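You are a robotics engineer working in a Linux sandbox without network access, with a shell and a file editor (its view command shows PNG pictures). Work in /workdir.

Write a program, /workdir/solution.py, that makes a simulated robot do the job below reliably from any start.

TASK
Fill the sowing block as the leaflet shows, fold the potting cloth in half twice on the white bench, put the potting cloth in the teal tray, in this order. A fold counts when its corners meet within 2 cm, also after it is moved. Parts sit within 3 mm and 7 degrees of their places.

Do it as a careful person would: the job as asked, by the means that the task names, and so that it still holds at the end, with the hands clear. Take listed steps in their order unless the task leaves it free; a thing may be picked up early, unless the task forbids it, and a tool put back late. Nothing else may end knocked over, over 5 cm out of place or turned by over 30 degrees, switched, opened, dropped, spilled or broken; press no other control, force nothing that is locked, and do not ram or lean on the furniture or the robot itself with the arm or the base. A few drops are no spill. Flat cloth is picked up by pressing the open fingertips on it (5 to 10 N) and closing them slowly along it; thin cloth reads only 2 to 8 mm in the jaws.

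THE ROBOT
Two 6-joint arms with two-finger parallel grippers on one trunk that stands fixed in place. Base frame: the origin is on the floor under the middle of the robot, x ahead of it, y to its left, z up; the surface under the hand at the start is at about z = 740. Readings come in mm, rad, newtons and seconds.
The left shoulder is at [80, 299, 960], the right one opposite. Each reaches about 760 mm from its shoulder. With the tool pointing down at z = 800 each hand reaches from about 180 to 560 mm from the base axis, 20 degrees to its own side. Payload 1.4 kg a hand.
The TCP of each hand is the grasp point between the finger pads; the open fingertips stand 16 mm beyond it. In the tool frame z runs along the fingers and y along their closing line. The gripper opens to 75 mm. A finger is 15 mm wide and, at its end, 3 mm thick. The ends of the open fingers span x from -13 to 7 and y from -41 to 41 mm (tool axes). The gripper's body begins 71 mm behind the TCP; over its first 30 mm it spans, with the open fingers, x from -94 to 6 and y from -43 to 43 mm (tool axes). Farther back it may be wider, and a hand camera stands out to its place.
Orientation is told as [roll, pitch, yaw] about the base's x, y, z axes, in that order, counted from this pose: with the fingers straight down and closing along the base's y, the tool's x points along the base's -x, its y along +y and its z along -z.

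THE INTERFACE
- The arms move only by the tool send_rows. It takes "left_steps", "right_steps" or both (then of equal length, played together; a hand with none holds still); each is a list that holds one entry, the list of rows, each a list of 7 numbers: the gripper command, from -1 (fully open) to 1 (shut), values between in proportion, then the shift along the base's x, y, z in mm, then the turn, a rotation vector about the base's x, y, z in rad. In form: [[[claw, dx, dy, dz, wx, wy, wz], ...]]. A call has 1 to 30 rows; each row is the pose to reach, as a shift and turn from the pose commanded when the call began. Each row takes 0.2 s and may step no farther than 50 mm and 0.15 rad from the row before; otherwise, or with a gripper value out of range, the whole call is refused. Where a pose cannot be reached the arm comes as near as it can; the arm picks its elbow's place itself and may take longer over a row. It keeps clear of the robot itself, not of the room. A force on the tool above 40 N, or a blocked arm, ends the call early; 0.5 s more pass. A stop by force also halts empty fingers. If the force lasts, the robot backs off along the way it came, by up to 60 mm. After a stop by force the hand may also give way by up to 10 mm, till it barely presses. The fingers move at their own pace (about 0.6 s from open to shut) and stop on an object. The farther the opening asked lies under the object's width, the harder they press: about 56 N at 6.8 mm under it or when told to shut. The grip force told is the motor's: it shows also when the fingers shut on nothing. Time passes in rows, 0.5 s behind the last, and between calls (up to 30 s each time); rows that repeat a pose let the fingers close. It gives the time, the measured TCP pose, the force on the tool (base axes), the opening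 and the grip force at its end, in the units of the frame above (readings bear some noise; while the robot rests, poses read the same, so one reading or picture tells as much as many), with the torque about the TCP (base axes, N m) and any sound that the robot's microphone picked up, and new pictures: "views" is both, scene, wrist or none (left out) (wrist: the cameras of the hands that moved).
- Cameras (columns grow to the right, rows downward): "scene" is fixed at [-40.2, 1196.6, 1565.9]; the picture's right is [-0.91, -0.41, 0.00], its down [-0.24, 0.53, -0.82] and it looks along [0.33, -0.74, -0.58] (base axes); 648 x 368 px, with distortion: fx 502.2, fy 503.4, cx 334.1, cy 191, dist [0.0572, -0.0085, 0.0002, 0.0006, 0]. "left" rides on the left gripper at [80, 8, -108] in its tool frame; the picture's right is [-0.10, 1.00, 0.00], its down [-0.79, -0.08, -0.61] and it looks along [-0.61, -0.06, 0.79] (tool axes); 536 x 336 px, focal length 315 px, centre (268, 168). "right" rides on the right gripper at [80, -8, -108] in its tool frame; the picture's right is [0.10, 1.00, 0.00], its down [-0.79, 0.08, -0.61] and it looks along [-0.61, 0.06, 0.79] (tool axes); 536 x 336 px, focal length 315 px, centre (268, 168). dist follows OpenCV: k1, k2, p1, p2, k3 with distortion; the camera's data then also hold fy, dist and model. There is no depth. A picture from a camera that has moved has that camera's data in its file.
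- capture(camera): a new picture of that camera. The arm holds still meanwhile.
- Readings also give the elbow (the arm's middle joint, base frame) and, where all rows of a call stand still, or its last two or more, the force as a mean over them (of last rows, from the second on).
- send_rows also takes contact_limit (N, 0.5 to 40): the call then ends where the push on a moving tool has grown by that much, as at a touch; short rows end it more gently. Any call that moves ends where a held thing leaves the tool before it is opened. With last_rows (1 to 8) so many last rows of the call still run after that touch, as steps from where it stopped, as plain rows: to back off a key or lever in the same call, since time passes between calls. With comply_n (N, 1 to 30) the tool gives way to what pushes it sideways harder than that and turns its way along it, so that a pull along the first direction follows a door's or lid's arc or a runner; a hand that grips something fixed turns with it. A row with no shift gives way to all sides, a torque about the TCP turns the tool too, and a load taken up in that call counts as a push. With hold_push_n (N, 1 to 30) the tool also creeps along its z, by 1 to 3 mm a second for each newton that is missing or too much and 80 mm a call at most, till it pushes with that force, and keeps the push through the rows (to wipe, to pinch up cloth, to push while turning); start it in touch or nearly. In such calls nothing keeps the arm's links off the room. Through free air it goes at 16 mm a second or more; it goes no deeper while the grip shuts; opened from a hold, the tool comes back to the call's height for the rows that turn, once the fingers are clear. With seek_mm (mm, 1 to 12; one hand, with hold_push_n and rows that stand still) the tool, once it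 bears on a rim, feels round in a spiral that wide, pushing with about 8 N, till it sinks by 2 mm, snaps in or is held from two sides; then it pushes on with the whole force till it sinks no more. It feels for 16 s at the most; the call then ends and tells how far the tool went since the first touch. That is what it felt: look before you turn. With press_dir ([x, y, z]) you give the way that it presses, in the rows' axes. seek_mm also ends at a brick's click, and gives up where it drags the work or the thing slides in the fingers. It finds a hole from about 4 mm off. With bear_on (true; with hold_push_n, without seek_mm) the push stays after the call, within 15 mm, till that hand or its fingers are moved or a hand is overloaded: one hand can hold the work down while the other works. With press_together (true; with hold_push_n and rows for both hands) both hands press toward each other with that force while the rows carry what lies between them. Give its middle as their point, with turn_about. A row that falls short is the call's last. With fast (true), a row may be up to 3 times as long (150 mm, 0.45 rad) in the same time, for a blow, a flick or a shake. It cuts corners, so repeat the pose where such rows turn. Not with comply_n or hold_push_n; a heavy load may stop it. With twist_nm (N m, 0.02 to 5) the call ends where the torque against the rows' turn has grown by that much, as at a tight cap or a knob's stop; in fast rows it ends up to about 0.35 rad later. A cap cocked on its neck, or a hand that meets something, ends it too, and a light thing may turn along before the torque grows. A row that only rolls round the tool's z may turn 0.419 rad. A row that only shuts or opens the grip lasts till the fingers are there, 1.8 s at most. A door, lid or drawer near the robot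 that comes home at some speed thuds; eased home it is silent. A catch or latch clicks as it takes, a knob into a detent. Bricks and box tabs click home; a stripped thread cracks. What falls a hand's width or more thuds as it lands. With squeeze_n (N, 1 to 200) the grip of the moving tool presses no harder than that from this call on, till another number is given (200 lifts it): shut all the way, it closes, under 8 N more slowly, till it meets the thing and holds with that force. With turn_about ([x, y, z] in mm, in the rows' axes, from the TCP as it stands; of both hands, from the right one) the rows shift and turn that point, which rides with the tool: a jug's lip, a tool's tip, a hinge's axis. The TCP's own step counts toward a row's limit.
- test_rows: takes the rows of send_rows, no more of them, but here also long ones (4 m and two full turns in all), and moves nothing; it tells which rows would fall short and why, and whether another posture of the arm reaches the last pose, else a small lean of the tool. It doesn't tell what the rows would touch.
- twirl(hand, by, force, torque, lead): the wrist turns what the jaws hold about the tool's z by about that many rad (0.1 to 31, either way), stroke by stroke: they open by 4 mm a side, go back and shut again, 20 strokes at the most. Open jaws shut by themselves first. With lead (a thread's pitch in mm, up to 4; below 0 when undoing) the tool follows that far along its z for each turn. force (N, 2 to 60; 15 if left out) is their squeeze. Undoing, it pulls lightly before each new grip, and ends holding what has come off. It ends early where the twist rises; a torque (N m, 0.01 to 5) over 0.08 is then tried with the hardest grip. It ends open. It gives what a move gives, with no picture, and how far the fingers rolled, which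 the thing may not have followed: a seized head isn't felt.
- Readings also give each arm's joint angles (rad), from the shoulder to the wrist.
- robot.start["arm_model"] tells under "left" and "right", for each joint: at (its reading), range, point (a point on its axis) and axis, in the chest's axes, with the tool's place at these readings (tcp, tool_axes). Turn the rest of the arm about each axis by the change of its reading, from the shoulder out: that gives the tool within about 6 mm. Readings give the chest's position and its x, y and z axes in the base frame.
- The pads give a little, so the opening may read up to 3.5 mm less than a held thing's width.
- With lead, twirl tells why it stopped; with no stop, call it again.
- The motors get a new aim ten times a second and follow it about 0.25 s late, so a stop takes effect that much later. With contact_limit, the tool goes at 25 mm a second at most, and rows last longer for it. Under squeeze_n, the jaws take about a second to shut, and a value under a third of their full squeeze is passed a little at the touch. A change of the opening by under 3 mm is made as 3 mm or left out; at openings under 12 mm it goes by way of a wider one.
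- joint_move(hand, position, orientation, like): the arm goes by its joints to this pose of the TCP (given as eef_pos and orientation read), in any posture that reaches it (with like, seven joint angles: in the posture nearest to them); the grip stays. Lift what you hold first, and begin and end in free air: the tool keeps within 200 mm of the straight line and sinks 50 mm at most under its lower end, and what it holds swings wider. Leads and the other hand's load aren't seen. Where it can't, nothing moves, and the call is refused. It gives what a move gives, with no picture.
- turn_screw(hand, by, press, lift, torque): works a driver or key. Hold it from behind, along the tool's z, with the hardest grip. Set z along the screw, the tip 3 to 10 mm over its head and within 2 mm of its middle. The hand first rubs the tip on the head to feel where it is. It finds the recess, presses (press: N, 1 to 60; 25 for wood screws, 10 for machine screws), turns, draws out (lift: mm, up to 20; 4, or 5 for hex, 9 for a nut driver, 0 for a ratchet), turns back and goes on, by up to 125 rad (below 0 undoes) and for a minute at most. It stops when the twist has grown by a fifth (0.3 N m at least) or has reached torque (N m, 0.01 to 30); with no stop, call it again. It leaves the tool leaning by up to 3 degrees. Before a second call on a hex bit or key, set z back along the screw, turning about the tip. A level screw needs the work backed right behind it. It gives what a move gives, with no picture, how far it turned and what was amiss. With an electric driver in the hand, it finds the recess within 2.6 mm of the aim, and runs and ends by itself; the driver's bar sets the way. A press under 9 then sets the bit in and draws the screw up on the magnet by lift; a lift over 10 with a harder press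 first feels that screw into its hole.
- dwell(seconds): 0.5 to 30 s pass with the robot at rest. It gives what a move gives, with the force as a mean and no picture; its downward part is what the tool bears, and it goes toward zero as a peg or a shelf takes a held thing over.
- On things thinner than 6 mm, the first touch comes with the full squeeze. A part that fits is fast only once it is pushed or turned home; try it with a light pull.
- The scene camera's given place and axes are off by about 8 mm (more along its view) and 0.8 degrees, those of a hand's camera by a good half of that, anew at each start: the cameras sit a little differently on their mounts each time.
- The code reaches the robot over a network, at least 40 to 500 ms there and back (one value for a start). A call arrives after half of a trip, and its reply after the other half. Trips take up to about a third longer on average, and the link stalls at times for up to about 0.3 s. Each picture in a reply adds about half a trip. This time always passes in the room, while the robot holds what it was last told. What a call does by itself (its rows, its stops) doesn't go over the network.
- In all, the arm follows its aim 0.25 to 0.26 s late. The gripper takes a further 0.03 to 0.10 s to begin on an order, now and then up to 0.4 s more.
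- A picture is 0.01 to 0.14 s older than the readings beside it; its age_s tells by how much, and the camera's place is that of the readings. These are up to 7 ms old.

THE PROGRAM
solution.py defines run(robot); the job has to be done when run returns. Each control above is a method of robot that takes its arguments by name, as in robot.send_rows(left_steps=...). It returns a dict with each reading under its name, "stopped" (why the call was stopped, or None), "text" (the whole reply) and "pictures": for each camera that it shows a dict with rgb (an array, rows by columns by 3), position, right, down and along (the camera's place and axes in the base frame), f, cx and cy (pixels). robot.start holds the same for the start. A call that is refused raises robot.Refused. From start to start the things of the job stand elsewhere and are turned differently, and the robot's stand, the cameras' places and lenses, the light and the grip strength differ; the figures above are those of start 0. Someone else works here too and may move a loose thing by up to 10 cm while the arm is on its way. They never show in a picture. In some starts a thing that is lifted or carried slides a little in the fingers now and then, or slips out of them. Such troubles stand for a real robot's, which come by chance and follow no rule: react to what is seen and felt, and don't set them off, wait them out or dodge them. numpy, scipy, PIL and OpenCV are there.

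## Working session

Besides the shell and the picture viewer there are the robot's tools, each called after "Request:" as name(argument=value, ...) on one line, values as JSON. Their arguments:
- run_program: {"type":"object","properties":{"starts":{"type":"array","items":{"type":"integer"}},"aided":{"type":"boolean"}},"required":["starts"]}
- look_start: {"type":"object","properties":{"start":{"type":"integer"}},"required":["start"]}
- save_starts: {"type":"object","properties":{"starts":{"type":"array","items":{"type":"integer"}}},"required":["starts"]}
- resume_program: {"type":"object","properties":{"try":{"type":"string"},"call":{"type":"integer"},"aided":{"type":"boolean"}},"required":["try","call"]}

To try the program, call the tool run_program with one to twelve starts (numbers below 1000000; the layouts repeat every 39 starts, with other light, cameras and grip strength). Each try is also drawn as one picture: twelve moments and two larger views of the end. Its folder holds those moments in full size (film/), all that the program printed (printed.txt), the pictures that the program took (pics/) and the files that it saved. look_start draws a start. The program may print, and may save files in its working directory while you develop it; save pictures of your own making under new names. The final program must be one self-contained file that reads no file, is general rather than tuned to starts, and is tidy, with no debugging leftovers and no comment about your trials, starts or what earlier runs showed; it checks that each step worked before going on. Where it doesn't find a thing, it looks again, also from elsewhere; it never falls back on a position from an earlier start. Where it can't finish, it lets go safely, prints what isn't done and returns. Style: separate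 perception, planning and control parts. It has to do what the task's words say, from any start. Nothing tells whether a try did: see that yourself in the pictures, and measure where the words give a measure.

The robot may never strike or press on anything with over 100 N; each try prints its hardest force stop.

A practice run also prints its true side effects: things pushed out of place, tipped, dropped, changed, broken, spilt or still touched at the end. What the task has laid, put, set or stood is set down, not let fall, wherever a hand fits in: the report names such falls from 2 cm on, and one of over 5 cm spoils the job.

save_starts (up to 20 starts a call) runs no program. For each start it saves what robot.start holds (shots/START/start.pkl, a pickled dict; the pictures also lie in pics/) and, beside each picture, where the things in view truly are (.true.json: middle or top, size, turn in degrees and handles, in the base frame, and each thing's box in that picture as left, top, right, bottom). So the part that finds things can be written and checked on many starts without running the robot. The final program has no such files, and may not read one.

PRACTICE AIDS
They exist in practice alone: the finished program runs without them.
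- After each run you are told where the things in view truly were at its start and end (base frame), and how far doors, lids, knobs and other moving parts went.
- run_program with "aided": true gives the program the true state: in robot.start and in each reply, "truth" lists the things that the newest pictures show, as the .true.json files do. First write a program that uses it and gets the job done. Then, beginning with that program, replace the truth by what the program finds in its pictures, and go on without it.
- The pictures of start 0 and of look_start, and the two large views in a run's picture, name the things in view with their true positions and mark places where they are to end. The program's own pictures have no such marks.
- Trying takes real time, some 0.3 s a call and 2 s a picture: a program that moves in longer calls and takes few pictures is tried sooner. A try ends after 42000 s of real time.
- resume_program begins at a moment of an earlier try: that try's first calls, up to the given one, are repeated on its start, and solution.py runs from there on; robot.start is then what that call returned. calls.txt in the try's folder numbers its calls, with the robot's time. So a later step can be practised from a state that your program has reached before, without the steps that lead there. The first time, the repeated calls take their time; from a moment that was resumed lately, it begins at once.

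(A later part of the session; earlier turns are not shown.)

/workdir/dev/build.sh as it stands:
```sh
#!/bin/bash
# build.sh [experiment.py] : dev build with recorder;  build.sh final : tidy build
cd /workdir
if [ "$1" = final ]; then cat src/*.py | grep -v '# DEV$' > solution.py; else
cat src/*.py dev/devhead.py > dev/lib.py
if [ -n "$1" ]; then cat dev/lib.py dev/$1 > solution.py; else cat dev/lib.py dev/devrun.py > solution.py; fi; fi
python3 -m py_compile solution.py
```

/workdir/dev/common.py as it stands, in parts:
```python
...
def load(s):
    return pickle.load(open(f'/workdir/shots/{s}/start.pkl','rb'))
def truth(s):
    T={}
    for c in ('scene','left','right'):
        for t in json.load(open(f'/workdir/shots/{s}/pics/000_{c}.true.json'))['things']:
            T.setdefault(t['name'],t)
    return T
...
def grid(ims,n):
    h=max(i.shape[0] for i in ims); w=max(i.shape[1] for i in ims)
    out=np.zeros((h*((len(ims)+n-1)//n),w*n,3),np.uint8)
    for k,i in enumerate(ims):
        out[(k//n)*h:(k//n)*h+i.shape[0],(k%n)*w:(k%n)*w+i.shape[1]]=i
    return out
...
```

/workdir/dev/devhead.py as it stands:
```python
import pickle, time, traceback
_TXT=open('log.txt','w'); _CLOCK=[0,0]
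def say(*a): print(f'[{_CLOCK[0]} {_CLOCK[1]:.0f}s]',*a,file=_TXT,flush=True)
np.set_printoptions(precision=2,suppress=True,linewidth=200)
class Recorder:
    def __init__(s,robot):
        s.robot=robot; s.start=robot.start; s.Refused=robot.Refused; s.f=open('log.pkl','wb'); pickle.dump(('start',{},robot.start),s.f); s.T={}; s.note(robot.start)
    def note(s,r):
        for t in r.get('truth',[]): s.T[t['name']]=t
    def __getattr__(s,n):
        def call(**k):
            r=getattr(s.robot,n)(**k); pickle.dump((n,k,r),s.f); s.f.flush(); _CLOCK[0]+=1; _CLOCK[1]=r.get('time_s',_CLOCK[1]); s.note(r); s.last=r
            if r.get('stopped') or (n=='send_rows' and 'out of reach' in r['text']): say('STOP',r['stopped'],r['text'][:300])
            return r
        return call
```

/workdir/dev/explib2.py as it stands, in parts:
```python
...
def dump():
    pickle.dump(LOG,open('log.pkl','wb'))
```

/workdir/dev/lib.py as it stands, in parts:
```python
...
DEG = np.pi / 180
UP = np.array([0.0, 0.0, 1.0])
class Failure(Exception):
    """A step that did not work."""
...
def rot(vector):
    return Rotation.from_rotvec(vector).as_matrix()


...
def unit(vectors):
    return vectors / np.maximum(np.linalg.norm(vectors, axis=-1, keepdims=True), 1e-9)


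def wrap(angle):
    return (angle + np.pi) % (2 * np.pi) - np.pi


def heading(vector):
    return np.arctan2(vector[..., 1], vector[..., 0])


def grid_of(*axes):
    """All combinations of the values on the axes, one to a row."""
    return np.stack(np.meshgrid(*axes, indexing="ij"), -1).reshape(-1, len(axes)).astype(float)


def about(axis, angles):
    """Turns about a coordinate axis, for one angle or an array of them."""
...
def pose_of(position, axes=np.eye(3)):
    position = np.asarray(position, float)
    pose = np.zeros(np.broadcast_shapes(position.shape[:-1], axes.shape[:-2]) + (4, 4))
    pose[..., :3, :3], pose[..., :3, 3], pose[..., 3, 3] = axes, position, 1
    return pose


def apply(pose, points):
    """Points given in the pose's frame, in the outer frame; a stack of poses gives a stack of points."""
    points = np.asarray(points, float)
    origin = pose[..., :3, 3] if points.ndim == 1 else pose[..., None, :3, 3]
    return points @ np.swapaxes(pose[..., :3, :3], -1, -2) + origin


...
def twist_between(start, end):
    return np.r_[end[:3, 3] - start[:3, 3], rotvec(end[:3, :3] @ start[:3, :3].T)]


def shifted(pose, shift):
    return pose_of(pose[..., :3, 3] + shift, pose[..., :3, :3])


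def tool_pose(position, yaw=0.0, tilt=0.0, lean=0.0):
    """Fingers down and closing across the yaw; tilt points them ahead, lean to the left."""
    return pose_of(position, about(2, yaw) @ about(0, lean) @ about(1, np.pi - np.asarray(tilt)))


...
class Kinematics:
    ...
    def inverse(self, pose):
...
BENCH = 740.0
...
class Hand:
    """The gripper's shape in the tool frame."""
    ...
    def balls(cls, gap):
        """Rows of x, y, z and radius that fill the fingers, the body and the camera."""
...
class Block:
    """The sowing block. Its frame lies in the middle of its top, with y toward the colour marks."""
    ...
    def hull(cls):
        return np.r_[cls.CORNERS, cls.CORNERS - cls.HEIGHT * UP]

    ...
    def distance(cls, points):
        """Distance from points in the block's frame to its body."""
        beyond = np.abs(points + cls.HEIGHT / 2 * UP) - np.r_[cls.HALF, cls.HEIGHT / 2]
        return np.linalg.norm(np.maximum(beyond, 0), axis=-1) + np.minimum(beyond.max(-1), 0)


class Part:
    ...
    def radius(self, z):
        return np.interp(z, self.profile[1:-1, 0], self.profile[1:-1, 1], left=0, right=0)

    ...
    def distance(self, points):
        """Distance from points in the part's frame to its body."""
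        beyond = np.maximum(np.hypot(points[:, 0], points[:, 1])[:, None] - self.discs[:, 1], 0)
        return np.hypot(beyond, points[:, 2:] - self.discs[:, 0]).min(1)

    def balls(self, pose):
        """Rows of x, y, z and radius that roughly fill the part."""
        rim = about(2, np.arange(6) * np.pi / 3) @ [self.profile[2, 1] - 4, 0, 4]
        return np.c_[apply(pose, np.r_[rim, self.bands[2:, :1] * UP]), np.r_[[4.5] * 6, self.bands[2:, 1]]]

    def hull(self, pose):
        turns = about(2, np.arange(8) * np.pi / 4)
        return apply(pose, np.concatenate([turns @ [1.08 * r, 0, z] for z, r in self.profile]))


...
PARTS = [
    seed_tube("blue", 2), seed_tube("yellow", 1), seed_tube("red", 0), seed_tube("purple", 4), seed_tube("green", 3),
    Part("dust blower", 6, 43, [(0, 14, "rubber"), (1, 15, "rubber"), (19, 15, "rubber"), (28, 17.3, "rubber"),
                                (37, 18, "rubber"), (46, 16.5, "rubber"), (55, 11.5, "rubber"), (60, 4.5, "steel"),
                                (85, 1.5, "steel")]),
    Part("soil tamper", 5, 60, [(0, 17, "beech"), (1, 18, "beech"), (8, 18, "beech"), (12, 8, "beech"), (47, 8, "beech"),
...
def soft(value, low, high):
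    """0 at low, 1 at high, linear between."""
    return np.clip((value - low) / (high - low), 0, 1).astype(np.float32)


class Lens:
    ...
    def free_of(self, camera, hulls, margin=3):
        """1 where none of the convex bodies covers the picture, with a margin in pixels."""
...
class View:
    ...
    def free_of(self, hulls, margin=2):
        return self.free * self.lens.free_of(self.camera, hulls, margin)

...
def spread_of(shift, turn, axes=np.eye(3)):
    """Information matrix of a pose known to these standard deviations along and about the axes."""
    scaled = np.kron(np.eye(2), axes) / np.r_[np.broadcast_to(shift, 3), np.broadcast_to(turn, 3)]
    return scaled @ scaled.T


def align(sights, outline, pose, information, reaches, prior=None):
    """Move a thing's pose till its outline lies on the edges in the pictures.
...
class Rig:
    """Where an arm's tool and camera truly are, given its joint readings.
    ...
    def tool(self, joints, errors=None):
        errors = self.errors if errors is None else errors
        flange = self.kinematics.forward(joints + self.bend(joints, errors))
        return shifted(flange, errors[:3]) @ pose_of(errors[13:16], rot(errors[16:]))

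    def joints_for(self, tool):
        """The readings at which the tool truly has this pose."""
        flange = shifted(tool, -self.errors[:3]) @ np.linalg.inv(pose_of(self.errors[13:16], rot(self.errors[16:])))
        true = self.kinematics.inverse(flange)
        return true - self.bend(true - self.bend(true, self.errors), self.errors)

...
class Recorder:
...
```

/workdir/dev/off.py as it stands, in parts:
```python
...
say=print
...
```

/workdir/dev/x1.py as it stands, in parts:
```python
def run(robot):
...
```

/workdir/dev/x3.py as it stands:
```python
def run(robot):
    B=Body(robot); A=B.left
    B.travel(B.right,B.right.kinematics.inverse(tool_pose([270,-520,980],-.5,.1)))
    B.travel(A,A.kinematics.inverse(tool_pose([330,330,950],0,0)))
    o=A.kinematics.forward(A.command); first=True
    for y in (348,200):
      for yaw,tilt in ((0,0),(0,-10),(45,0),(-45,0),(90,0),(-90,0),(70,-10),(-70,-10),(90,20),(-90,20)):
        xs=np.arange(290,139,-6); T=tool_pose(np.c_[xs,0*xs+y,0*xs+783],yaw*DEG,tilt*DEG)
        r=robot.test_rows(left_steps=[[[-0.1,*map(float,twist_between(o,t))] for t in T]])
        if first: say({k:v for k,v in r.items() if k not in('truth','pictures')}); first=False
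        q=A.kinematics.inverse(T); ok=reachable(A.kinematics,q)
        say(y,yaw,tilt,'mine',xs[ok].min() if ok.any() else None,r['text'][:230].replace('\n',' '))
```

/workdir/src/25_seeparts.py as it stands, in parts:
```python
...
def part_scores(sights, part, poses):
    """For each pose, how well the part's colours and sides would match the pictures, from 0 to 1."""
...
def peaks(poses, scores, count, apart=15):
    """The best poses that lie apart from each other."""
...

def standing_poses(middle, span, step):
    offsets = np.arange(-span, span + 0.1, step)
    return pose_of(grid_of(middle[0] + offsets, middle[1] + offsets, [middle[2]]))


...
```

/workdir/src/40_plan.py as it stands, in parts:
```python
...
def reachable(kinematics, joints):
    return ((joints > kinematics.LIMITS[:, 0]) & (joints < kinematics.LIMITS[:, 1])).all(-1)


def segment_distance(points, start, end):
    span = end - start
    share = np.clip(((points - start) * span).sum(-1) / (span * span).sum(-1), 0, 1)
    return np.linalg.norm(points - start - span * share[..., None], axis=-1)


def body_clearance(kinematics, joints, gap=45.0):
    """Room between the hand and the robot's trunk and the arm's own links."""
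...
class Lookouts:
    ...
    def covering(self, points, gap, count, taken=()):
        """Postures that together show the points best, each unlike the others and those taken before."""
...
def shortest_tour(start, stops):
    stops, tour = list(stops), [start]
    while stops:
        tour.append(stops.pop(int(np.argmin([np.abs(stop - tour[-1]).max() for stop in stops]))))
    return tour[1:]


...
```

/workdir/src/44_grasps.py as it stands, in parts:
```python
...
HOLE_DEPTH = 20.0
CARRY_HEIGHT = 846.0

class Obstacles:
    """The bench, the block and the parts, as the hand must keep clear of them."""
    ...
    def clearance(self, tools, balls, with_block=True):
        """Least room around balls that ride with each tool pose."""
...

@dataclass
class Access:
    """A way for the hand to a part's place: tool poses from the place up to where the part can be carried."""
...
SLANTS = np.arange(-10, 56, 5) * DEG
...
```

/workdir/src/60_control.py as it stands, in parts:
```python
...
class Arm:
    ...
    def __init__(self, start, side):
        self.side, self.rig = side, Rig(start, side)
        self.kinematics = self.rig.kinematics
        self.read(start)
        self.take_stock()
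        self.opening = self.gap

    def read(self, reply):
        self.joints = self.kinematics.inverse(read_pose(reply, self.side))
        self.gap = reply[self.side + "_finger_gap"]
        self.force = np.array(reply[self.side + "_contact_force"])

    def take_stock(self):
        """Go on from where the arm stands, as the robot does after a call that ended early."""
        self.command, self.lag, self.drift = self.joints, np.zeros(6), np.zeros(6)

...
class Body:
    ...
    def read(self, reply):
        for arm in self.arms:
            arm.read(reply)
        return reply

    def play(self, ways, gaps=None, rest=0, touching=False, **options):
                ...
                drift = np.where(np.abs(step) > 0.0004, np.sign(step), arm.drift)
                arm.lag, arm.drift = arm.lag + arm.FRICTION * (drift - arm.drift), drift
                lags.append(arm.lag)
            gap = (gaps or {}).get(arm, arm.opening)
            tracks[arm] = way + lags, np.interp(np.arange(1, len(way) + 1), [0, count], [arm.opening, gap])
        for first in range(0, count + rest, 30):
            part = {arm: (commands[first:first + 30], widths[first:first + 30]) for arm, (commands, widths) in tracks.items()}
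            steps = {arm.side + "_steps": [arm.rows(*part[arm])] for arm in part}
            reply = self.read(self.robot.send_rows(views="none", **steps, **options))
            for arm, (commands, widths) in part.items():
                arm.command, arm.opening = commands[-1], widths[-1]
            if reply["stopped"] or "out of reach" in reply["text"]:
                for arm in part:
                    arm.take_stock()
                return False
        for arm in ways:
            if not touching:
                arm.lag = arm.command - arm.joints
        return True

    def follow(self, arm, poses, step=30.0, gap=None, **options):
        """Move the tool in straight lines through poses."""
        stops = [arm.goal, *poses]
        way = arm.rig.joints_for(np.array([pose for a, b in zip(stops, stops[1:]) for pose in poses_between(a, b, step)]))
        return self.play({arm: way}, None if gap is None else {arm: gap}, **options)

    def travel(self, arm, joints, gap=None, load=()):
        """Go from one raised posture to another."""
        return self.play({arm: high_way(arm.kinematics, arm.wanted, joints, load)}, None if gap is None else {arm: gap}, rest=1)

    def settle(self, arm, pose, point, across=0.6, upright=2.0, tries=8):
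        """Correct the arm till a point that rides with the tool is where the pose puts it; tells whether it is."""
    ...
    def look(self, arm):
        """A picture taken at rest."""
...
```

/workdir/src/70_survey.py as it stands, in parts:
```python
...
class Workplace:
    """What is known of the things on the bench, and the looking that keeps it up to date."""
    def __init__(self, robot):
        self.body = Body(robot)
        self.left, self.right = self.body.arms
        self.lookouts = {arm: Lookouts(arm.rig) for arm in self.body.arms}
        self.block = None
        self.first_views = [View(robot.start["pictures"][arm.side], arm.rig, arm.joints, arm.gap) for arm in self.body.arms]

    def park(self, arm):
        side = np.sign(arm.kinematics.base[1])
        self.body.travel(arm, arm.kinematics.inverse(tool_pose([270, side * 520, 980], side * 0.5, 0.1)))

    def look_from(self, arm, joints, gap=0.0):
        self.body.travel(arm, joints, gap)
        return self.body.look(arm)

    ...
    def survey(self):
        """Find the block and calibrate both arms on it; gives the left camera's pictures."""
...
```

```bash
cd /workdir && python3 - <<'E'
p='src/44_grasps.py'; s=open(p).read()
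a=s.index('@dataclass\nclass Access')
s=s[:a]+'''@dataclass(eq=False)
class Access:
    """A way for the hand to a part's place: tool poses from the place up to where the part can be carried."""

    poses: np.ndarray
    slant: float
    gap: float
    room: float
    merit: float


def jaw_gap(part, height):
    """The width of the part where fingers with their TCP at this height touch it."""
    return 2 * part.radius(np.linspace(height - Hand.TIP, height + 35, 30)).max()


def accesses(rig, obstacles, part, place, height, slants, in_hole=False):
    """The free ways to a place, best first, for a part held at this height and at these slants to the fingers."""
    axis, grip = place[:3, 2], apply(place, [0, 0, height])
    bearing = heading(grip - rig.kinematics.base)
    if axis[2] > 0.95:
        yaws = bearing + np.arange(-130, 131, 10) * DEG
    else:
        yaws = heading(axis) + np.array([0, np.pi])
    slant, yaw, backing = grid_of(slants, yaws, (-0.25, 0, 0.35, 0.8)).T
    ahead = about(2, yaw)[..., 0]
    tilt = slant - np.arctan2(ahead @ axis, axis[2])
    straight = HOLE_DEPTH + 7 if in_hole else 8
    rise = CARRY_HEIGHT - part.balls(place)[:, 2].min()
    rises = np.r_[0, straight / 2, np.linspace(straight, rise, 6)]
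    backs = np.maximum(rises - straight, 0)[:, None] * backing[:, None, None] * ahead[:, None]
    tools = tool_pose(grip + rises[:, None] * UP - backs, yaw[:, None], tilt[:, None])
    joints = rig.joints_for(tools)
    keep = reachable(rig.kinematics, joints).all(1) & (np.abs(tilt) < 70 * DEG) & (np.abs(backing - tilt) < 0.7)
    tools, joints, slant, yaw, backing, tilt = (values[keep] for values in (tools, joints, slant, yaw, backing, tilt))
    if not len(tools):
        return []
    body_room = body_clearance(rig.kinematics, joints).min(1)
    load_room = obstacles.clearance(pose_of(tools[:, 2:, :3, 3] - grip), part.balls(place), with_block=False).min(1)
    comfort = (3 * soft(joints[..., 2].min(1), 0.36, 0.7) + 2 * soft(np.abs(joints[..., 5]).max(1), 1.93, 1.6)
               + 8 * soft(body_room, 0, 25) - 1.2 * np.abs(wrap(yaw - bearing)) - 3 * np.abs(backing - tilt))
    found = []
    for spare, worth in ((18, 0), (11, -2.5)):
        gap = jaw_gap(part, height) + spare
        rooms = np.minimum(obstacles.clearance(tools, Hand.balls(gap)).min(1), load_room + 2)
        merits = np.minimum(rooms, 12) + np.minimum(rooms, 25) / 8 + comfort + worth
        found += [Access(tools[k], slant[k], gap, rooms[k], merits[k]) for k in np.flatnonzero((rooms > 3) & (body_room > 4))]
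    return sorted(found, key=lambda access: -access.merit)


def onward(sources, targets):
    """The sources whose slant one of the targets shares, those with the best pair first."""
    best = {access.slant: access.merit for access in reversed(targets)}
    return sorted((access for access in sources if access.slant in best),
                  key=lambda access: -2 * min(access.merit, best[access.slant]) - access.merit - best[access.slant])


def seat_of(block, part):
    return block @ pose_of(Block.HOLES[part.hole] - HOLE_DEPTH * UP)


def free_spots(obstacles, rig, cloth, count=4):
    """Places on the bare bench, in easy reach, where a part can be stood for a new grip."""
    spots = grid_of(np.arange(330, 561, 15), np.arange(100, 511, 15), [BENCH])
    room = np.minimum(Block.distance(apply(np.linalg.inv(obstacles.block), spots)), cloth(spots) + 20)
    for pose in obstacles.places.values():
        room = np.minimum(room, segment_distance(spots, pose[:3, 3], apply(pose, [0, 0, 80])) - 15)
    reach = np.linalg.norm((spots - rig.kinematics.base)[:, :2], axis=1)
    return peaks(pose_of(spots), np.minimum(room, 80) - np.abs(reach - 340) / 4 + 200, count, 50)
'''
s=s.replace('CARRY_HEIGHT = 846.0','CARRY_HEIGHT = 850.0\nSLANTS = np.arange(-15, 56, 5) * DEG')
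open(p,'w').write(s)

p='src/25_seeparts.py'; s=open(p).read()
a=s.index('def standing_poses')
s=s[:a]+'''def around(pose, span, step):
    """The pose shifted to each point of a level grid."""
    offsets = np.arange(-span, span + 0.1, step)
    return shifted(pose, grid_of(offsets, offsets, [0]))


def fit_part(sights, part, guesses, information):
    """Align the best of the guessed poses; gives the fit and a rating of it from 0 to 1."""
    guess = guesses[part_scores(sights, part, guesses).argmax()]
    fit = align(sights, part.outline, guess, information, (5, 3, 2, 1.5))
    return fit, float(np.sqrt(fit.support * part_scores(sights, part, fit.pose[None])[0]))


def search_part(sights, part, poses, information, count):
    """The best rated fit that starts from one of the poses."""
    guesses = peaks(poses, part_scores(sights, part, poses), count, 25)
    return max((fit_part(sights, part, around(guess, 3, 1.5), information) for guess in guesses), key=lambda found: found[1])


def fit_held(view, part, held):
    """The part between the fingers, where it may have slid and swung; gives its pose in the tool frame and a rating."""
    x, z, swing = grid_of(np.arange(-8, 9, 2), np.arange(-10, 21, 2), np.arange(-24, 25, 4) * DEG).T
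    guesses = view.tool @ pose_of(np.c_[x, 0 * x, z], about(1, swing)) @ held
    scores = part_scores([(view, view.free)], part, guesses)
    information = spread_of([2.0, 0.8, 2.0], np.array([1, 3, 1]) * DEG, view.tool[:3, :3])
    fits = [fit_part([(view, view.free)], part, guess[None], information)
            for guess in [view.tool @ held] + peaks(guesses, scores, 3, 4)]
    fit, rating = max(fits, key=lambda found: found[1] + 0.04 * (found is fits[0]))
    return np.linalg.inv(view.tool) @ fit.pose, rating
'''
open(p,'w').write(s)

p='src/60_control.py'; s=open(p).read()
s=s.replace('''        self.read(start)
        self.take_stock()
        self.opening = self.gap
''','''        self.touching = True
        self.read(start)
        self.take_stock()
        self.opening, self.load = self.gap, np.zeros((0, 4))
''')
s=s.replace('''        self.force = np.array(reply[self.side + "_contact_force"])
''','''        self.force = np.array(reply[self.side + "_contact_force"])
        if not self.touching:
            self.lag = self.command - self.joints
''')
s=s.replace('''            reply = self.read(self.robot.send_rows(views="none", **steps, **options))
            for arm, (commands, widths) in part.items():
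                arm.command, arm.opening = commands[-1], widths[-1]
''','''            reply = self.robot.send_rows(views="none", **steps, **options)
            for arm, (commands, widths) in part.items():
                arm.command, arm.opening, arm.touching = commands[-1], widths[-1], touching
            self.read(reply)
''')
s=s.replace('''        for arm in ways:
            if not touching:
                arm.lag = arm.command - arm.joints
        return True
''','''        return True

    def allows(self, arm, poses):
        """Whether the robot finds these tool poses within its reach and clear of itself."""
        rows = arm.rows(arm.rig.joints_for(poses), [arm.opening] * len(poses))
        return "short" not in self.robot.test_rows(**{arm.side + "_steps": [rows]})["text"]
''')
s=s.replace('''    def travel(self, arm, joints, gap=None, load=()):''','''    def travel(self, arm, joints, gap=None):''').replace("joints, load)}, None","joints, arm.load)}, None")
open(p,'w').write(s)

p='src/70_survey.py'; s=open(p).read()
s=s.replace('''        self.block = None
''','''        self.block, self.places, self.seated = None, {}, []
''',1)
s=s.replace('''    def look_from(self, arm, joints, gap=0.0):
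        self.body.travel(arm, joints, gap)''','''    def look_from(self, arm, joints, gap=0.0):
        self.body.travel(arm, joints, None if len(arm.load) else gap)''')
s+='''

    def obstacles(self, without=None):
        places = {**self.places, **{part: seat_of(self.block, part) for part in self.seated}}
        return Obstacles(self.block, {part: pose for part, pose in places.items() if part is not without})

    def usable(self, view, part, near, hulls=()):
        """The pixels in which no other known part can stand before a place."""
        eye = view.camera[:3, 3]
        reach = np.inf if near is None else np.linalg.norm(near - eye)
        others = [other.hull(pose) for other, pose in self.obstacles(part).places.items()
                  if np.linalg.norm(pose[:3, 3] - eye) < reach]
        return view.free_of([*others, *hulls])

    def find_parts(self, views):
        """Place the parts that are not seated, the plainest last; gives those that were not found."""
        area = pose_of(grid_of(np.arange(165, 800, 5), np.arange(-20, 680, 5), [BENCH]))
        area = area[Block.distance(apply(np.linalg.inv(self.block), area[:, :3, 3] + 10 * UP)) > 6]
        wanted = [part for part in PARTS if part not in self.seated and part not in self.places]
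        for part in sorted(wanted, key=lambda part: "milky" in part.materials):
            sights = [(view, self.usable(view, part, None, [apply(self.block, Block.hull())])) for view in views]
            fit, rating = search_part(sights, part, area, spread_of([5, 5, 0.5], 0.1 * DEG), 10 if "milky" in part.materials else 3)
            say('found',part.name,fit.pose[:3,3],round(rating,2))  # DEV
            if rating > 0.47:
                self.places[part] = pose_of(fit.pose[:3, 3] * [1, 1, 0] + BENCH * UP)
        return [part for part in wanted if part not in self.places]

    def look_for_parts(self, views=()):
        """Look the bench over, from more and more sides, till all parts are found."""
        views, arm = list(views), self.left
        area = grid_of(np.arange(170, 720, 30), np.arange(40, 620, 30), [BENCH + 40])
        for _ in range(3):
            postures = self.lookouts[arm].covering(area, 0.0, 5, [view.joints for view in views])
            views += [self.look_from(arm, joints) for joints in shortest_tour(arm.joints, postures)]
            if not self.find_parts(views):
                return

    def refit_part(self, part, view):
        """The part's pose in a close picture; raises if it is not where it was."""
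        pose = self.obstacles().places[part]
        hulls = [apply(self.block, Block.hull())] * (part not in self.seated)
        sights = [(view, self.usable(view, part, pose[:3, 3], hulls))]
        fit, rating = fit_part(sights, part, around(pose, 10, 1.25), spread_of([5, 5, 0.7], 0.2 * DEG))
        say('  refit',part.name,fit.pose[:3,3]-pose[:3,3],round(rating,2),round(fit.support,2),fit.count)  # DEV
        if rating < 0.5:
            raise Failure(f"the {part.name} is not where it was")
        return fit.pose

    def refit_block(self, view, hulls=()):
        """The block's pose in a close picture, which also updates its place; raises if it is not where it was."""
        fit = align([(view, self.usable(view, None, None, hulls))], Block.outline, self.block,
                    spread_of([4, 4, 1], np.array([0.2, 0.2, 1]) * DEG), (9, 6, 4, 3, 2, 1.5))
        say('  block',twist_between(self.block,fit.pose)/[1,1,1,DEG,DEG,DEG],round(fit.support,2),fit.count)  # DEV
        if fit.support < 0.6:
            raise Failure("the block is not where it was")
        self.block = pose_of([*fit.pose[:2, 3], Block.TOP], about(2, heading(fit.pose[:3, 0])))
        return fit.pose
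'''
open(p,'w').write(s)

open('src/74_fill.py','w').write('''

class Filling:
    """Puts the parts into the block with the left hand."""

    SQUEEZE = 20.0

    def __init__(self, workplace):
        self.workplace, self.body, self.arm = workplace, workplace.body, workplace.left
        self.held = None

    def ways(self, part, place, height, slants, in_hole=False):
        return accesses(self.arm.rig, self.workplace.obstacles(part), part, place, height, slants, in_hole)

    def allowed(self, ways):
        return next((way for way in ways[:40] if self.body.allows(self.arm, way.poses[::-1])), None)

    def spots(self, part):
        return free_spots(self.workplace.obstacles(part), self.arm.rig, lambda points: points[:, 1] - 110)

    def plan_take(self, part):
        """A way to the part with a grip that also suits its hole, or else a spot for a new grip."""
        sources = self.ways(part, self.workplace.places[part], part.grip, SLANTS)
        seats = self.ways(part, seat_of(self.workplace.block, part), part.grip, SLANTS, True)
        way = self.allowed(onward(sources, seats))
        for spot in self.spots(part) if way is None else ():
            stands = self.ways(part, spot, part.grip, SLANTS)
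            way = way or self.allowed(onward(sources, stands) if onward(stands, seats) else [])
        if way is None:
            raise Failure(f"the hand cannot get at the {part.name}")
        return way

    def plan_put(self, part):
        """Where the held part goes next, the way there, and whether that is its hole."""
        axis = self.held[:3, 2]
        height, slants = -self.held[:3, 3] @ axis, [np.arctan2(-axis[0], -axis[2])]
        seat = seat_of(self.workplace.block, part)
        for place in [seat, *self.spots(part)]:
            way = self.allowed(self.ways(part, place, height, slants, place is seat))
            if way is not None:
                return place, way, place is seat
        raise Failure(f"there is no place for the {part.name}")

    def take(self, part):
        body, arm = self.body, self.arm
        planned, way = self.workplace.places[part], self.plan_take(part)
        say('take',part.name,way.poses[0][:3,3],'yaw',round(heading(-way.poses[0][:3,0])/DEG),'slant',round(way.slant/DEG),'room',round(way.room),'gap',way.gap)  # DEV
        body.travel(arm, arm.rig.joints_for(way.poses[-1]), way.gap)
        poses = way.poses
        try:
            for stop in (4, 0):
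                seen = self.workplace.refit_part(part, body.look(arm))
                poses = shifted(way.poses, seen[:3, 3] - planned[:3, 3])
                body.follow(arm, poses[6 if stop else 3:stop - 1 if stop else None:-1], 15.0, rest=1)
            body.settle(arm, poses[0], [0, 0, 0], 1.5, 3.0)
            held = np.linalg.inv(arm.pose) @ seen
            gap = body.grip(arm, 0.0, self.SQUEEZE)
            say('  gap',gap,'held',held[:3,3])  # DEV
            if abs(gap - jaw_gap(part, part.grip) + 2) > 6:
                body.grip(arm, way.gap)
                raise Failure(f"the fingers missed the {part.name}")
            del self.workplace.places[part]
            self.note_hold(part, shifted(held, [0, -held[1, 3], 0]))
        finally:
            self.withdraw(poses)

    def withdraw(self, poses):
        """Go up a way from the present height on."""
        above = poses[poses[:, 2, 3] > self.arm.pose[2, 3] + 2]
        if len(above):
            self.body.follow(self.arm, above, 15.0, rest=1)

    def note_hold(self, part, held):
        self.held = held
        self.arm.load = np.zeros((0, 4)) if held is None else part.balls(held)

    def check_hold(self, part, view):
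        """Update how the part lies in the fingers; raises if it has left them."""
        if view.gap < 8:
            self.note_hold(part, None)
            raise Failure(f"the {part.name} slipped out of the fingers")
        held, rating = fit_held(view, part, self.held)
        say('  held',twist_between(self.held,held)/[1,1,1,DEG,DEG,DEG],round(rating,2),'gap',view.gap)  # DEV
        if rating > 0.5:
            self.note_hold(part, held)

    def aimed(self, tool, place):
        """The tool pose near the given one that puts the held part at the place."""
        turn = np.cross(tool[:3, :3] @ self.held[:3, 2], place[:3, 2])
        axes = rot(unit(turn) * np.arcsin(np.linalg.norm(turn))) @ tool[:3, :3]
        return pose_of(place[:3, 3] - axes @ self.held[:3, 3], axes)

    def put(self, part):
        body, arm, workplace = self.body, self.arm, self.workplace
        self.check_hold(part, body.look(arm))
        place, way, in_hole = self.plan_put(part)
        say('put',part.name,in_hole,way.poses[0][:3,3],'yaw',round(heading(-way.poses[0][:3,0])/DEG),'slant',round(way.slant/DEG),'room',round(way.room))  # DEV
        body.travel(arm, arm.rig.joints_for(way.poses[-1]))
        rises = way.poses[:, :3, 3] - way.poses[0, :3, 3]
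        poses = way.poses
        try:
            for way_down in (slice(6, 1, -1), slice(2, 3)):
                view = body.look(arm)
                self.check_hold(part, view)
                if in_hole:
                    place = seat_of(workplace.refit_block(view, [part.hull(view.tool @ self.held)]), part)
                poses = shifted(self.aimed(way.poses[0], place), rises)
                body.follow(arm, poses[way_down], 12.0, rest=1)
            body.settle(arm, poses[2], self.held[:3, 3], 0.7, 3.5)
            for goal, slack in ((poses[1], 7.0), (shifted(poses[0], -3 * UP), 7.0)):
                body.follow(arm, [goal], 4.0, rest=1, touching=True)
                miss = apply(arm.pose, self.held[:3, 3]) - apply(goal, self.held[:3, 3])
                say('  down',miss,arm.force)  # DEV
                if miss[2] > slack:
                    raise Failure(f"the {part.name} does not go down")
            body.grip(arm, way.gap)
            self.note_hold(part, None)
            if in_hole:
                workplace.seated.append(part)
            else:
                workplace.places[part] = place
        finally:
            self.withdraw(poses)
        workplace.refit_part(part, body.look(arm))

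    def seat(self, part):
        for _ in range(4):
            try:
                if self.held is None:
                    self.take(part)
                self.put(part)
            except Failure as trouble:
                say('TROUBLE',trouble)  # DEV
                if self.held is None and part not in self.workplace.seated:
                    self.workplace.places.clear()
                    self.workplace.look_for_parts()
                    if part not in self.workplace.places:
                        break
            if part in self.workplace.seated:
                return
        raise Failure(f"the {part.name} is not in its hole")
''')
open('dev/x4.py','w').write('''def run(robot):
    robot=Recorder(robot); t=time.time()
    W=Workplace(robot); views=W.survey()
    pickle.dump(dict(block=W.block,rigs={a.side:(a.rig.errors,a.rig.mount) for a in W.body.arms}),open('cal.pkl','wb'))
    W.look_for_parts(views); F=Filling(W)
    for part in PARTS:
        try: F.seat(part)
        except Failure as e:
            say('FAILED',e)
            if F.held is not None: break
        except Exception: say(traceback.format_exc()); break
        say('TRUTH',robot.T[part.name],round(time.time()-t))
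    W.park(W.left)
''')
E
dev/build.sh x4.py
cd dev && cat > t9.py <<'E'
from off import *
import time
t0=time.time()
for s in map(int,sys.argv[1:]):
    T=truth(s); b=T['sowing block']; rig=Rig(load(s),'left'); B=pose_of([*b['centre'][:2],768],about(2,b['yaw']*DEG))
    places={p:pose_of([*T[p.name]['centre'][:2],740]) for p in PARTS if p.name in T}; out=[]
    for p in PARTS:
        if p not in places: continue
        src=places.pop(p); O=Obstacles(B,places)
        A=accesses(rig,O,p,src,p.grip,SLANTS); C=accesses(rig,O,p,seat_of(B,p),p.grip,SLANTS,True); pr=onward(A,C)
        out.append(f"{p.name[:3]}:"+(f"{pr[0].slant/DEG:.0f}/{pr[0].room:.0f}" if pr else f"NONE{len(A)},{len(C)}"))
        places[p]=seat_of(B,p)
    print(s,*out,[x[:2,3] for x in free_spots(O,rig,lambda p:p[:,1]-110)])
print(time.time()-t0)
E
python3 t9.py 0 16 24
```

```text
0 blu:20/22 yel:20/34 red:-15/32 pur:-15/37 gre:30/30 dus:20/30 soi:20/47 see:45/32 dro:-10/16 lea:0/31 [array([360., 460.]), array([390., 385.]), array([330., 505.]), array([375., 190.])]
16 blu:15/25 yel:20/37 red:-10/24 pur:NONE0,1298 gre:0/38 dus:20/30 soi:20/34 see:20/30 dro:0/30 lea:0/31 [array([360., 460.]), array([330., 505.]), array([375., 400.]), array([345., 175.])]
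24 blu:5/38 yel:0/25 red:20/25 pur:0/17 gre:20/18 dus:45/32 soi:20/47 see:45/25 dro:45/31 lea:25/30 [array([360., 460.]), array([390., 220.]), array([390., 385.]), array([330., 505.])]
40.311458110809326
```

```bash
cd /workdir/dev && python3 - <<'E'
from off import *
rig=Rig(load(16),'left'); K=rig.kinematics
for z in (790,850,905):
  print('z',z)
  for tilt in (0,-5,-10,-15,-20,-30):
    row=[]
    for yaw in (0,10,20,30,45,60):
        q=K.inverse(tool_pose([184,294,z],yaw*DEG,tilt*DEG)); row.append(f"{'ok' if reachable(K,q) else 'J'+str(1+np.flatnonzero((q<K.LIMITS[:,0])|(q>K.LIMITS[:,1]))[0])} {body_clearance(K,q,38):4.0f}")
    print(tilt,' | '.join(row),K.inverse(tool_pose([184,294,z],0,tilt*DEG)))
print(load(16)['arm_model']['left']['range'])
E
```

```text
z 790
0 ok  -26 | ok  -19 | ok   -6 | ok    2 | ok   -5 | ok  -11 [-0.04 -0.05  2.5   0.7  -0.   -0.04]
-5 ok  -16 | ok  -12 | ok   -3 | ok    6 | ok   -2 | ok   -9 [-0.03  0.05  2.43  0.76  0.   -0.03]
-10 ok  -14 | ok  -10 | ok   -3 | ok    7 | ok    1 | ok   -7 [-0.03  0.14  2.36  0.82  0.01 -0.03]
-15 ok   -7 | ok   -5 | ok    1 | ok    9 | ok    5 | ok   -4 [-0.03  0.24  2.28  0.88  0.01 -0.03]
-20 ok    2 | ok    4 | ok    8 | ok   12 | ok    6 | ok   -2 [-0.03  0.33  2.21  0.94  0.01 -0.03]
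-30 ok   17 | ok   14 | ok   12 | ok   10 | ok    8 | ok    2 [-0.02  0.51  2.07  1.08  0.01 -0.02]
z 850
0 ok  -47 | ok  -36 | ok  -20 | ok   -4 | ok    5 | ok    2 [-0.04 -0.28  2.36  1.06 -0.   -0.04]
-5 ok  -36 | ok  -29 | ok  -17 | ok   -3 | ok    4 | ok    1 [-0.03 -0.17  2.3   1.1   0.   -0.03]
-10 ok  -26 | ok  -21 | ok  -11 | ok    0 | ok    3 | ok    1 [-0.03 -0.07  2.25  1.14  0.01 -0.03]
-15 ok  -16 | ok  -13 | ok   -6 | ok    4 | ok    3 | ok    0 [-0.03  0.03  2.19  1.18  0.01 -0.03]
-20 ok   -8 | ok   -5 | ok    0 | ok    6 | ok    2 | ok   -0 [-0.03  0.13  2.14  1.23  0.01 -0.03]
-30 ok    6 | ok    8 | ok    7 | ok    4 | ok    1 | ok   -1 [-0.02  0.31  2.03  1.33  0.01 -0.02]
z 905
0 ok  -26 | ok  -19 | ok   -7 | ok    7 | ok   31 | ok   28 [-0.04 -0.38  2.19  1.33 -0.   -0.04]
-5 ok  -19 | ok  -14 | ok   -4 | ok    9 | ok   30 | ok   30 [-0.03 -0.28  2.14  1.36  0.   -0.03]
-10 ok  -13 | ok   -9 | ok   -1 | ok   10 | ok   29 | ok   30 [-0.03 -0.18  2.1   1.4   0.01 -0.03]
-15 ok   -8 | ok   -4 | ok    2 | ok   11 | ok   28 | ok   30 [-0.03 -0.09  2.06  1.44  0.01 -0.03]
-20 ok   -3 | ok   -0 | ok    5 | ok   13 | ok   27 | ok   30 [-0.03 -0.    2.02  1.48  0.01 -0.03]
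-30 ok    5 | ok    7 | ok   11 | ok   16 | ok   26 | ok   31 [-0.02  0.17  1.93  1.56  0.01 -0.02]
[[-2.58309, 3.01942], [-1.53589, 2.05949], [0.0, 0.0], [0.03491, 3.05433], [-1.53589, 1.53589], [0.03491, 3.10669], [-2.05949, 2.05949]]
```

```bash
cd /workdir && sed -i 's/(-0.25, 0, 0.35, 0.8)/(-0.65, -0.3, 0, 0.35, 0.8)/; s/SLANTS = np.arange(-15, 56, 5)/SLANTS = np.arange(-30, 56, 5)/; s/(np.abs(backing - tilt) < 0.7)/(np.abs(backing - tilt) < 0.5)/' src/44_grasps.py && dev/build.sh x4.py && cd dev && python3 t9.py 16
```

```text
16 blu:15/25 yel:20/37 red:-5/30 pur:-20/7 gre:0/38 dus:20/30 soi:20/34 see:20/30 dro:0/30 lea:0/31 [array([360., 460.]), array([330., 505.]), array([375., 400.]), array([345., 175.])]
16.085543632507324
```

Request:
run_program(starts=[7,16,12], aided=true)

```text
start 7: the program ran to its end; ended at 1001 s after 577 calls; force stops 0; side effects: sow dropper is still touched; picture: runs/019_start7/film.png
truly, at the start (base frame, mm): sowing block middle [617.0, 266.0, 754.0], turned -76.0 degrees; red seed tube middle [300.0, 316.0, 769.0], turned 81.0 degrees; yellow seed tube middle [475.0, 267.0, 769.0], turned 94.0 degrees; blue seed tube middle [442.0, 224.0, 769.0], turned -95.0 degrees; green seed tube middle [427.0, 299.0, 769.0], turned 68.0 degrees; purple seed tube middle [488.0, 97.0, 769.0], turned -180.0 degrees; soil tamper middle [314.0, 243.0, 775.0], turned -94.0 degrees; dust blower middle [444.0, 363.0, 782.0], turned 163.0 degrees; leaf brush middle [475.0, 55.0, 782.0], turned 112.0 degrees; dropper bottle middle [448.0, 424.0, 780.0], turned 45.0 degrees; seedling dibber middle [393.0, 209.0, 784.0], turned -109.0 degrees; potting cloth middle [532.0, -113.0, 741.0], its own corners [[361.0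, 59.0, 742.0], [352.0, -264.0, 741.0], [695.0, -278.0, 741.0], [701.0, 45.0, 741.0]], 100% lying open; white bench top [598.0, -100.0, 740.0], turned -90.0 degrees; black point tile middle [301.0, 806.0, 766.0], turned -90.0 degrees
truly, at the end (base frame, mm): sowing block middle [617.0, 266.0, 754.0], turned -76.0 degrees; red seed tube middle [300.0, 316.0, 769.0], turned 81.0 degrees; yellow seed tube middle [635.0, 322.0, 779.0], turned -8.0 degrees; blue seed tube middle [647.0, 273.0, 779.0], turned -136.0 degrees; green seed tube middle [659.0, 223.0, 779.0], turned 31.0 degrees; purple seed tube middle [672.0, 174.0, 779.0], turned -96.0 degrees; soil tamper middle [565.0, 358.0, 785.0], turned -14.0 degrees; dust blower middle [577.0, 307.0, 792.0], turned 85.0 degrees; leaf brush middle [475.0, 55.0, 782.0], turned 112.0 degrees; dropper bottle middle [264.0, 511.0, 978.0], turned 85.0 degrees; seedling dibber middle [612.0, 159.0, 794.0], turned -98.0 degrees; potting cloth middle [532.0, -113.0, 741.0], its own corners [[361.0, 59.0, 742.0], [352.0, -264.0, 741.0], [695.0, -278.0, 741.0], [701.0, 45.0, 741.0]], 100% lying open; white bench top [598.0, -100.0, 740.0], turned -90.0 degrees; teal tray top [419.0, -475.0, 744.0], turned -95.0 degrees; teal tray middle [419.0, -475.0, 752.0], turned -95.0 degrees

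start 16: the program ran to its end; ended at 277 s after 165 calls; force stops 0; side effects: none; picture: runs/019_start16/film.png
truly, at the start (base frame, mm): sowing block middle [499.0, 247.0, 754.0], turned -96.0 degrees; red seed tube middle [197.0, 170.0, 769.0], turned -68.0 degrees; yellow seed tube middle [308.0, 392.0, 769.0], turned 50.0 degrees; blue seed tube middle [356.0, 390.0, 769.0], turned -172.0 degrees; green seed tube middle [210.0, 452.0, 769.0], turned -107.0 degrees; purple seed tube middle [184.0, 294.0, 769.0], turned -54.0 degrees; soil tamper middle [307.0, 143.0, 775.0], turned 129.0 degrees; dust blower middle [359.0, 301.0, 782.0], turned -43.0 degrees; leaf brush middle [221.0, 356.0, 781.0], turned 102.0 degrees; dropper bottle middle [277.0, 293.0, 780.0], turned -9.0 degrees; seedling dibber middle [312.0, 219.0, 784.0], turned -116.0 degrees; potting cloth middle [379.0, -95.0, 741.0], its own corners [[187.0, 54.0, 742.0], [221.0, -268.0, 741.0], [562.0, -238.0, 741.0], [528.0, 84.0, 741.0]], 100% lying open; white bench top [498.0, -50.0, 740.0], turned -90.0 degrees; teal tray top [497.0, -458.0, 744.0], turned -101.0 degrees
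truly, at the end (base frame, mm): sowing block middle [499.0, 247.0, 754.0], turned -96.0 degrees; red seed tube middle [197.0, 170.0, 769.0], turned -68.0 degrees; yellow seed tube middle [535.0, 295.0, 779.0], turned 68.0 degrees; blue seed tube middle [530.0, 244.0, 779.0], turned 164.0 degrees; green seed tube middle [210.0, 452.0, 769.0], turned -107.0 degrees; purple seed tube middle [184.0, 294.0, 769.0], turned -54.0 degrees; soil tamper middle [307.0, 143.0, 775.0], turned 129.0 degrees; dust blower middle [359.0, 301.0, 782.0], turned -43.0 degrees; leaf brush middle [221.0, 356.0, 781.0], turned 102.0 degrees; dropper bottle middle [277.0, 293.0, 780.0], turned -9.0 degrees; seedling dibber middle [312.0, 219.0, 784.0], turned -116.0 degrees; potting cloth middle [379.0, -95.0, 741.0], its own corners [[187.0, 54.0, 742.0], [221.0, -268.0, 741.0], [562.0, -238.0, 741.0], [528.0, 84.0, 741.0]], 100% lying open; white bench top [498.0, -50.0, 740.0], turned -90.0 degrees; teal tray top [497.0, -458.0, 744.0], turned -101.0 degrees; teal tray middle [497.0, -458.0, 752.0], turned -101.0 degrees

start 12: the program ran to its end; ended at 747 s after 528 calls; force stops 0; side effects: none; picture: runs/019_start12/film.png
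truly, at the start (base frame, mm): sowing block middle [676.0, 299.0, 754.0], turned -73.0 degrees; red seed tube middle [481.0, 439.0, 769.0], turned 110.0 degrees; yellow seed tube middle [379.0, 232.0, 769.0], turned 161.0 degrees; blue seed tube middle [474.0, 162.0, 769.0], turned 109.0 degrees; green seed tube middle [332.0, 110.0, 769.0], turned 102.0 degrees; purple seed tube middle [336.0, 291.0, 769.0], turned 71.0 degrees; soil tamper middle [529.0, 166.0, 775.0], turned 84.0 degrees; dust blower middle [478.0, 251.0, 782.0], turned -126.0 degrees; leaf brush middle [537.0, 346.0, 781.0], turned -121.0 degrees; dropper bottle middle [431.0, 111.0, 780.0], turned -172.0 degrees; seedling dibber middle [367.0, 346.0, 784.0], turned 129.0 degrees; potting cloth middle [532.0, -103.0, 741.0], its own corners [[341.0, 47.0, 742.0], [373.0, -275.0, 741.0], [714.0, -247.0, 741.0], [682.0, 75.0, 741.0]], 100% lying open; white bench top [648.0, -50.0, 740.0], turned -90.0 degrees; teal tray top [624.0, -404.0, 744.0], turned -89.0 degrees
truly, at the end (base frame, mm): sowing block middle [676.0, 299.0, 754.0], turned -73.0 degrees; red seed tube middle [676.0, 405.0, 779.0], turned 90.0 degrees; blue seed tube middle [705.0, 308.0, 779.0], turned 138.0 degrees; purple seed tube middle [735.0, 210.0, 779.0], turned 15.0 degrees; soil tamper middle [618.0, 387.0, 785.0], turned 110.0 degrees; dust blower middle [633.0, 339.0, 792.0], turned -113.0 degrees; leaf brush middle [647.0, 290.0, 791.0], turned -107.0 degrees; dropper bottle middle [663.0, 242.0, 790.0], turned -140.0 degrees; seedling dibber middle [676.0, 193.0, 794.0], turned 80.0 degrees; potting cloth middle [532.0, -103.0, 741.0], its own corners [[341.0, 47.0, 742.0], [373.0, -275.0, 741.0], [714.0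, -247.0, 741.0], [682.0, 75.0, 741.0]], 100% lying open; white bench top [648.0, -50.0, 740.0], turned -90.0 degrees; teal tray top [624.0, -404.0, 744.0], turned -89.0 degrees; teal tray middle [624.0, -404.0, 752.0], turned -89.0 degrees
```

```bash
cd /workdir; grep -v misses runs/019_start7/log.txt | cut -c1-170 | head -n 75
```

```text
[64 119s] found blue seed tube [436.65 227.42 740.16] 0.63
[64 119s] found yellow seed tube [469.49 270.69 740.24] 0.58
[64 119s] found red seed tube [292.92 318.16 740.93] 0.69
[64 119s] found purple seed tube [483.99 101.17 740.22] 0.66
[64 119s] found green seed tube [420.86 303.21 740.5 ] 0.67
[64 119s] found dust blower [437.49 367.31 740.9 ] 0.72
[64 119s] found soil tamper [307.63 244.99 741.3 ] 0.75
[64 119s] found seedling dibber [387.69 212.18 740.29] 0.68
[64 119s] found leaf brush [471.3   59.27 740.52] 0.52
[64 119s] found dropper bottle [441.32 428.29 740.8 ] 0.68
[65 119s] take blue seed tube [436.65 227.42 790.  ] yaw 39 slant 30 room 16 gap 43.0
[68 136s]   refit blue seed tube [ 0.84  1.74 -0.06] 0.71 0.78 92
[71 140s]   refit blue seed tube [0.29 2.34 0.36] 0.69 0.7 91
[72 143s]    settle [ 1.07 -0.62 -0.76] [0.22 0.03 0.14]
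[73 145s]   gap 23.5 held [25.08  1.   42.37]
[76 150s]   held [-0.27  0.07 -1.96 -0.16  0.6   0.1 ] 0.76 gap 23.5
[77 150s] put blue seed tube True [640.73 278.79 795.42] yaw -2 slant 31 room 17
[80 155s]   held [-0.02 -0.02 -0.11 -0.15 -0.12  0.09] 0.78 gap 23.5
[80 155s]   block [-0.07  0.98 -0.45  0.01  0.    0.16] 0.96 193
[83 160s]   held [ 0.38  0.14 -0.35  0.07  0.17 -0.04] 0.76 gap 23.5
[83 160s]   block [-0.1   0.55 -0.69 -0.07 -0.08 -0.06] 0.95 252
[84 162s]    settle [-1.07  0.51 -2.42] [-0.04  0.13 -0.02]
[85 163s]    settle [ 2.96 -1.7   6.14] [ 0.03 -0.5  -0.14]
[86 165s]    settle [-1.6  -0.09 -5.67] [-0.16  0.65 -0.11]
[87 166s]    settle [-0.47 -0.46 -0.17] [0.32 0.29 0.07]
[88 168s]   down [-0.92  0.43 -0.67] [-0.1  0.1  0.3]
[89 170s]   down [ 0.87 -0.12  4.81] [-0.9 -0.1  1.7]
[93 176s]   refit blue seed tube [ 3.18 -0.23  0.39] 0.7 0.81 88
[93 176s] TRUTH {'name': 'blue seed tube', 'centre': [647.0, 273.0, 779.0], 'size': [24.0, 24.0, 58.0], 'yaw': -136.0, 'tilt': 0, 'foot_top_z': [750.0, 808.0]} 133
[94 176s] take yellow seed tube [469.49 270.69 790.  ] yaw 56 slant 45 room 17 gap 43.0
[97 183s]   refit yellow seed tube [ 1.3   2.19 -0.22] 0.65 0.8 50
[100 187s]   refit yellow seed tube [ 2.43  6.1  -0.72] 0.77 0.89 57
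[101 190s]    settle [ 1.29 -1.15  1.41] [-0.08 -0.2   0.01]
[102 191s]    settle [-1.38 -0.75 -1.59] [ 0.05  0.31 -0.09]
[103 192s]    settle [ 1.86 -0.66  1.77] [-0.07 -0.49  0.01]
[104 194s]    settle [-3.67  0.63 -0.73] [ 0.26  0.53 -0.05]
[105 195s]    settle [ 2.35 -0.27  0.99] [ 0.06 -0.38 -0.06]
[106 196s]    settle [-0.94  0.93 -0.85] [-0.05  0.19 -0.06]
[107 199s]   gap 22.7 held [34.83 -1.41 34.67]
[110 204s]   held [ 2.06 -0.78 -3.9   0.37 -0.89 -0.36] 0.68 gap 22.7
[111 204s] put yellow seed tube True [627.76 329.74 795.76] yaw -47 slant 44 room 15
[114 211s]   held [ 0.38 -0.09 -0.5   0.55  0.32 -0.53] 0.78 gap 22.7
[114 211s]   block [ 0.03 -1.09 -0.05 -0.07  0.04 -0.27] 0.94 215
[117 216s]   held [ 0.05 -0.02 -0.15 -0.23  0.03  0.23] 0.69 gap 22.7
[117 216s]   block [-0.24 -1.21 -0.03 -0.2   0.01 -0.09] 0.98 227
[118 218s]    settle [-1.26 -0.5  -0.31] [ 0.2  -0.07 -0.17]
[119 219s]    settle [0.8  0.97 1.65] [-0.03  0.2   0.15]
[120 220s]    settle [-1.59 -1.78 -3.5 ] [-0.13  0.31 -0.19]
[121 222s]    settle [0.38 2.04 1.45] [-0.02  0.19  0.32]
[122 223s]    settle [-1.19 -1.6  -2.57] [-0.02 -0.26  0.02]
[123 224s]    settle [1.15 1.09 4.27] [-0.   -0.28  0.05]
[124 226s]    settle [-0.3  -0.66 -1.6 ] [0.14 0.18 0.04]
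[125 227s]    settle [0.45 1.56 1.82] [-0.05 -0.05 -0.28]
[127 230s]   down [-0.97  0.46  1.31] [-1.8 -0.4  1. ]
[128 232s]   down [1.16 0.44 5.05] [-1.2  0.8  1.4]
[132 239s]   refit yellow seed tube [ 4.12 -2.32  0.15] 0.54 0.77 57
[132 239s] TRUTH {'name': 'yellow seed tube', 'centre': [635.0, 322.0, 779.0], 'size': [24.0, 24.0, 58.0], 'yaw': -8.0, 'tilt': 0, 'foot_top_z': [750.0, 808.0]} 185
[133 239s] take red seed tube [292.92 318.16 790.  ] yaw -55 slant 45 room 39 gap 43.0
[136 245s]   refit red seed tube [-8.04 -8.91  0.01] 0.0 0.38 21
[136 245s] TROUBLE the red seed tube is not where it was
[151 269s] found red seed tube [292.66 318.44 739.9 ] 0.78
[151 269s] found purple seed tube [484.63 100.87 739.6 ] 0.77
[151 269s] found green seed tube [421.36 303.31 740.56] 0.64
[151 269s] found dust blower [437.23 367.47 740.49] 0.79
[151 269s] found soil tamper [307.53 245.11 740.24] 0.78
[151 269s] found seedling dibber [388.1  212.33 739.87] 0.69
[151 269s] found leaf brush [471.95  57.28 739.89] 0.42
[151 269s] found dropper bottle [441.4  428.11 740.29] 0.62
[166 299s] found leaf brush [472.09  60.25 740.07] 0.49
[167 299s] take red seed tube [292.66 318.44 790.  ] yaw -55 slant 45 room 39 gap 43.0
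[170 306s]   refit red seed tube [-10.47  -7.53  -0.05] 0.0 0.21 28
[171 308s] TROUBLE the red seed tube is not where it was
[187 332s] found red seed tube [292.6  318.55 740.27] 0.77
[187 332s] found purple seed tube [483.68 101.8  739.78] 0.78
[187 332s] found green seed tube [421.17 303.72 740.34] 0.65
```

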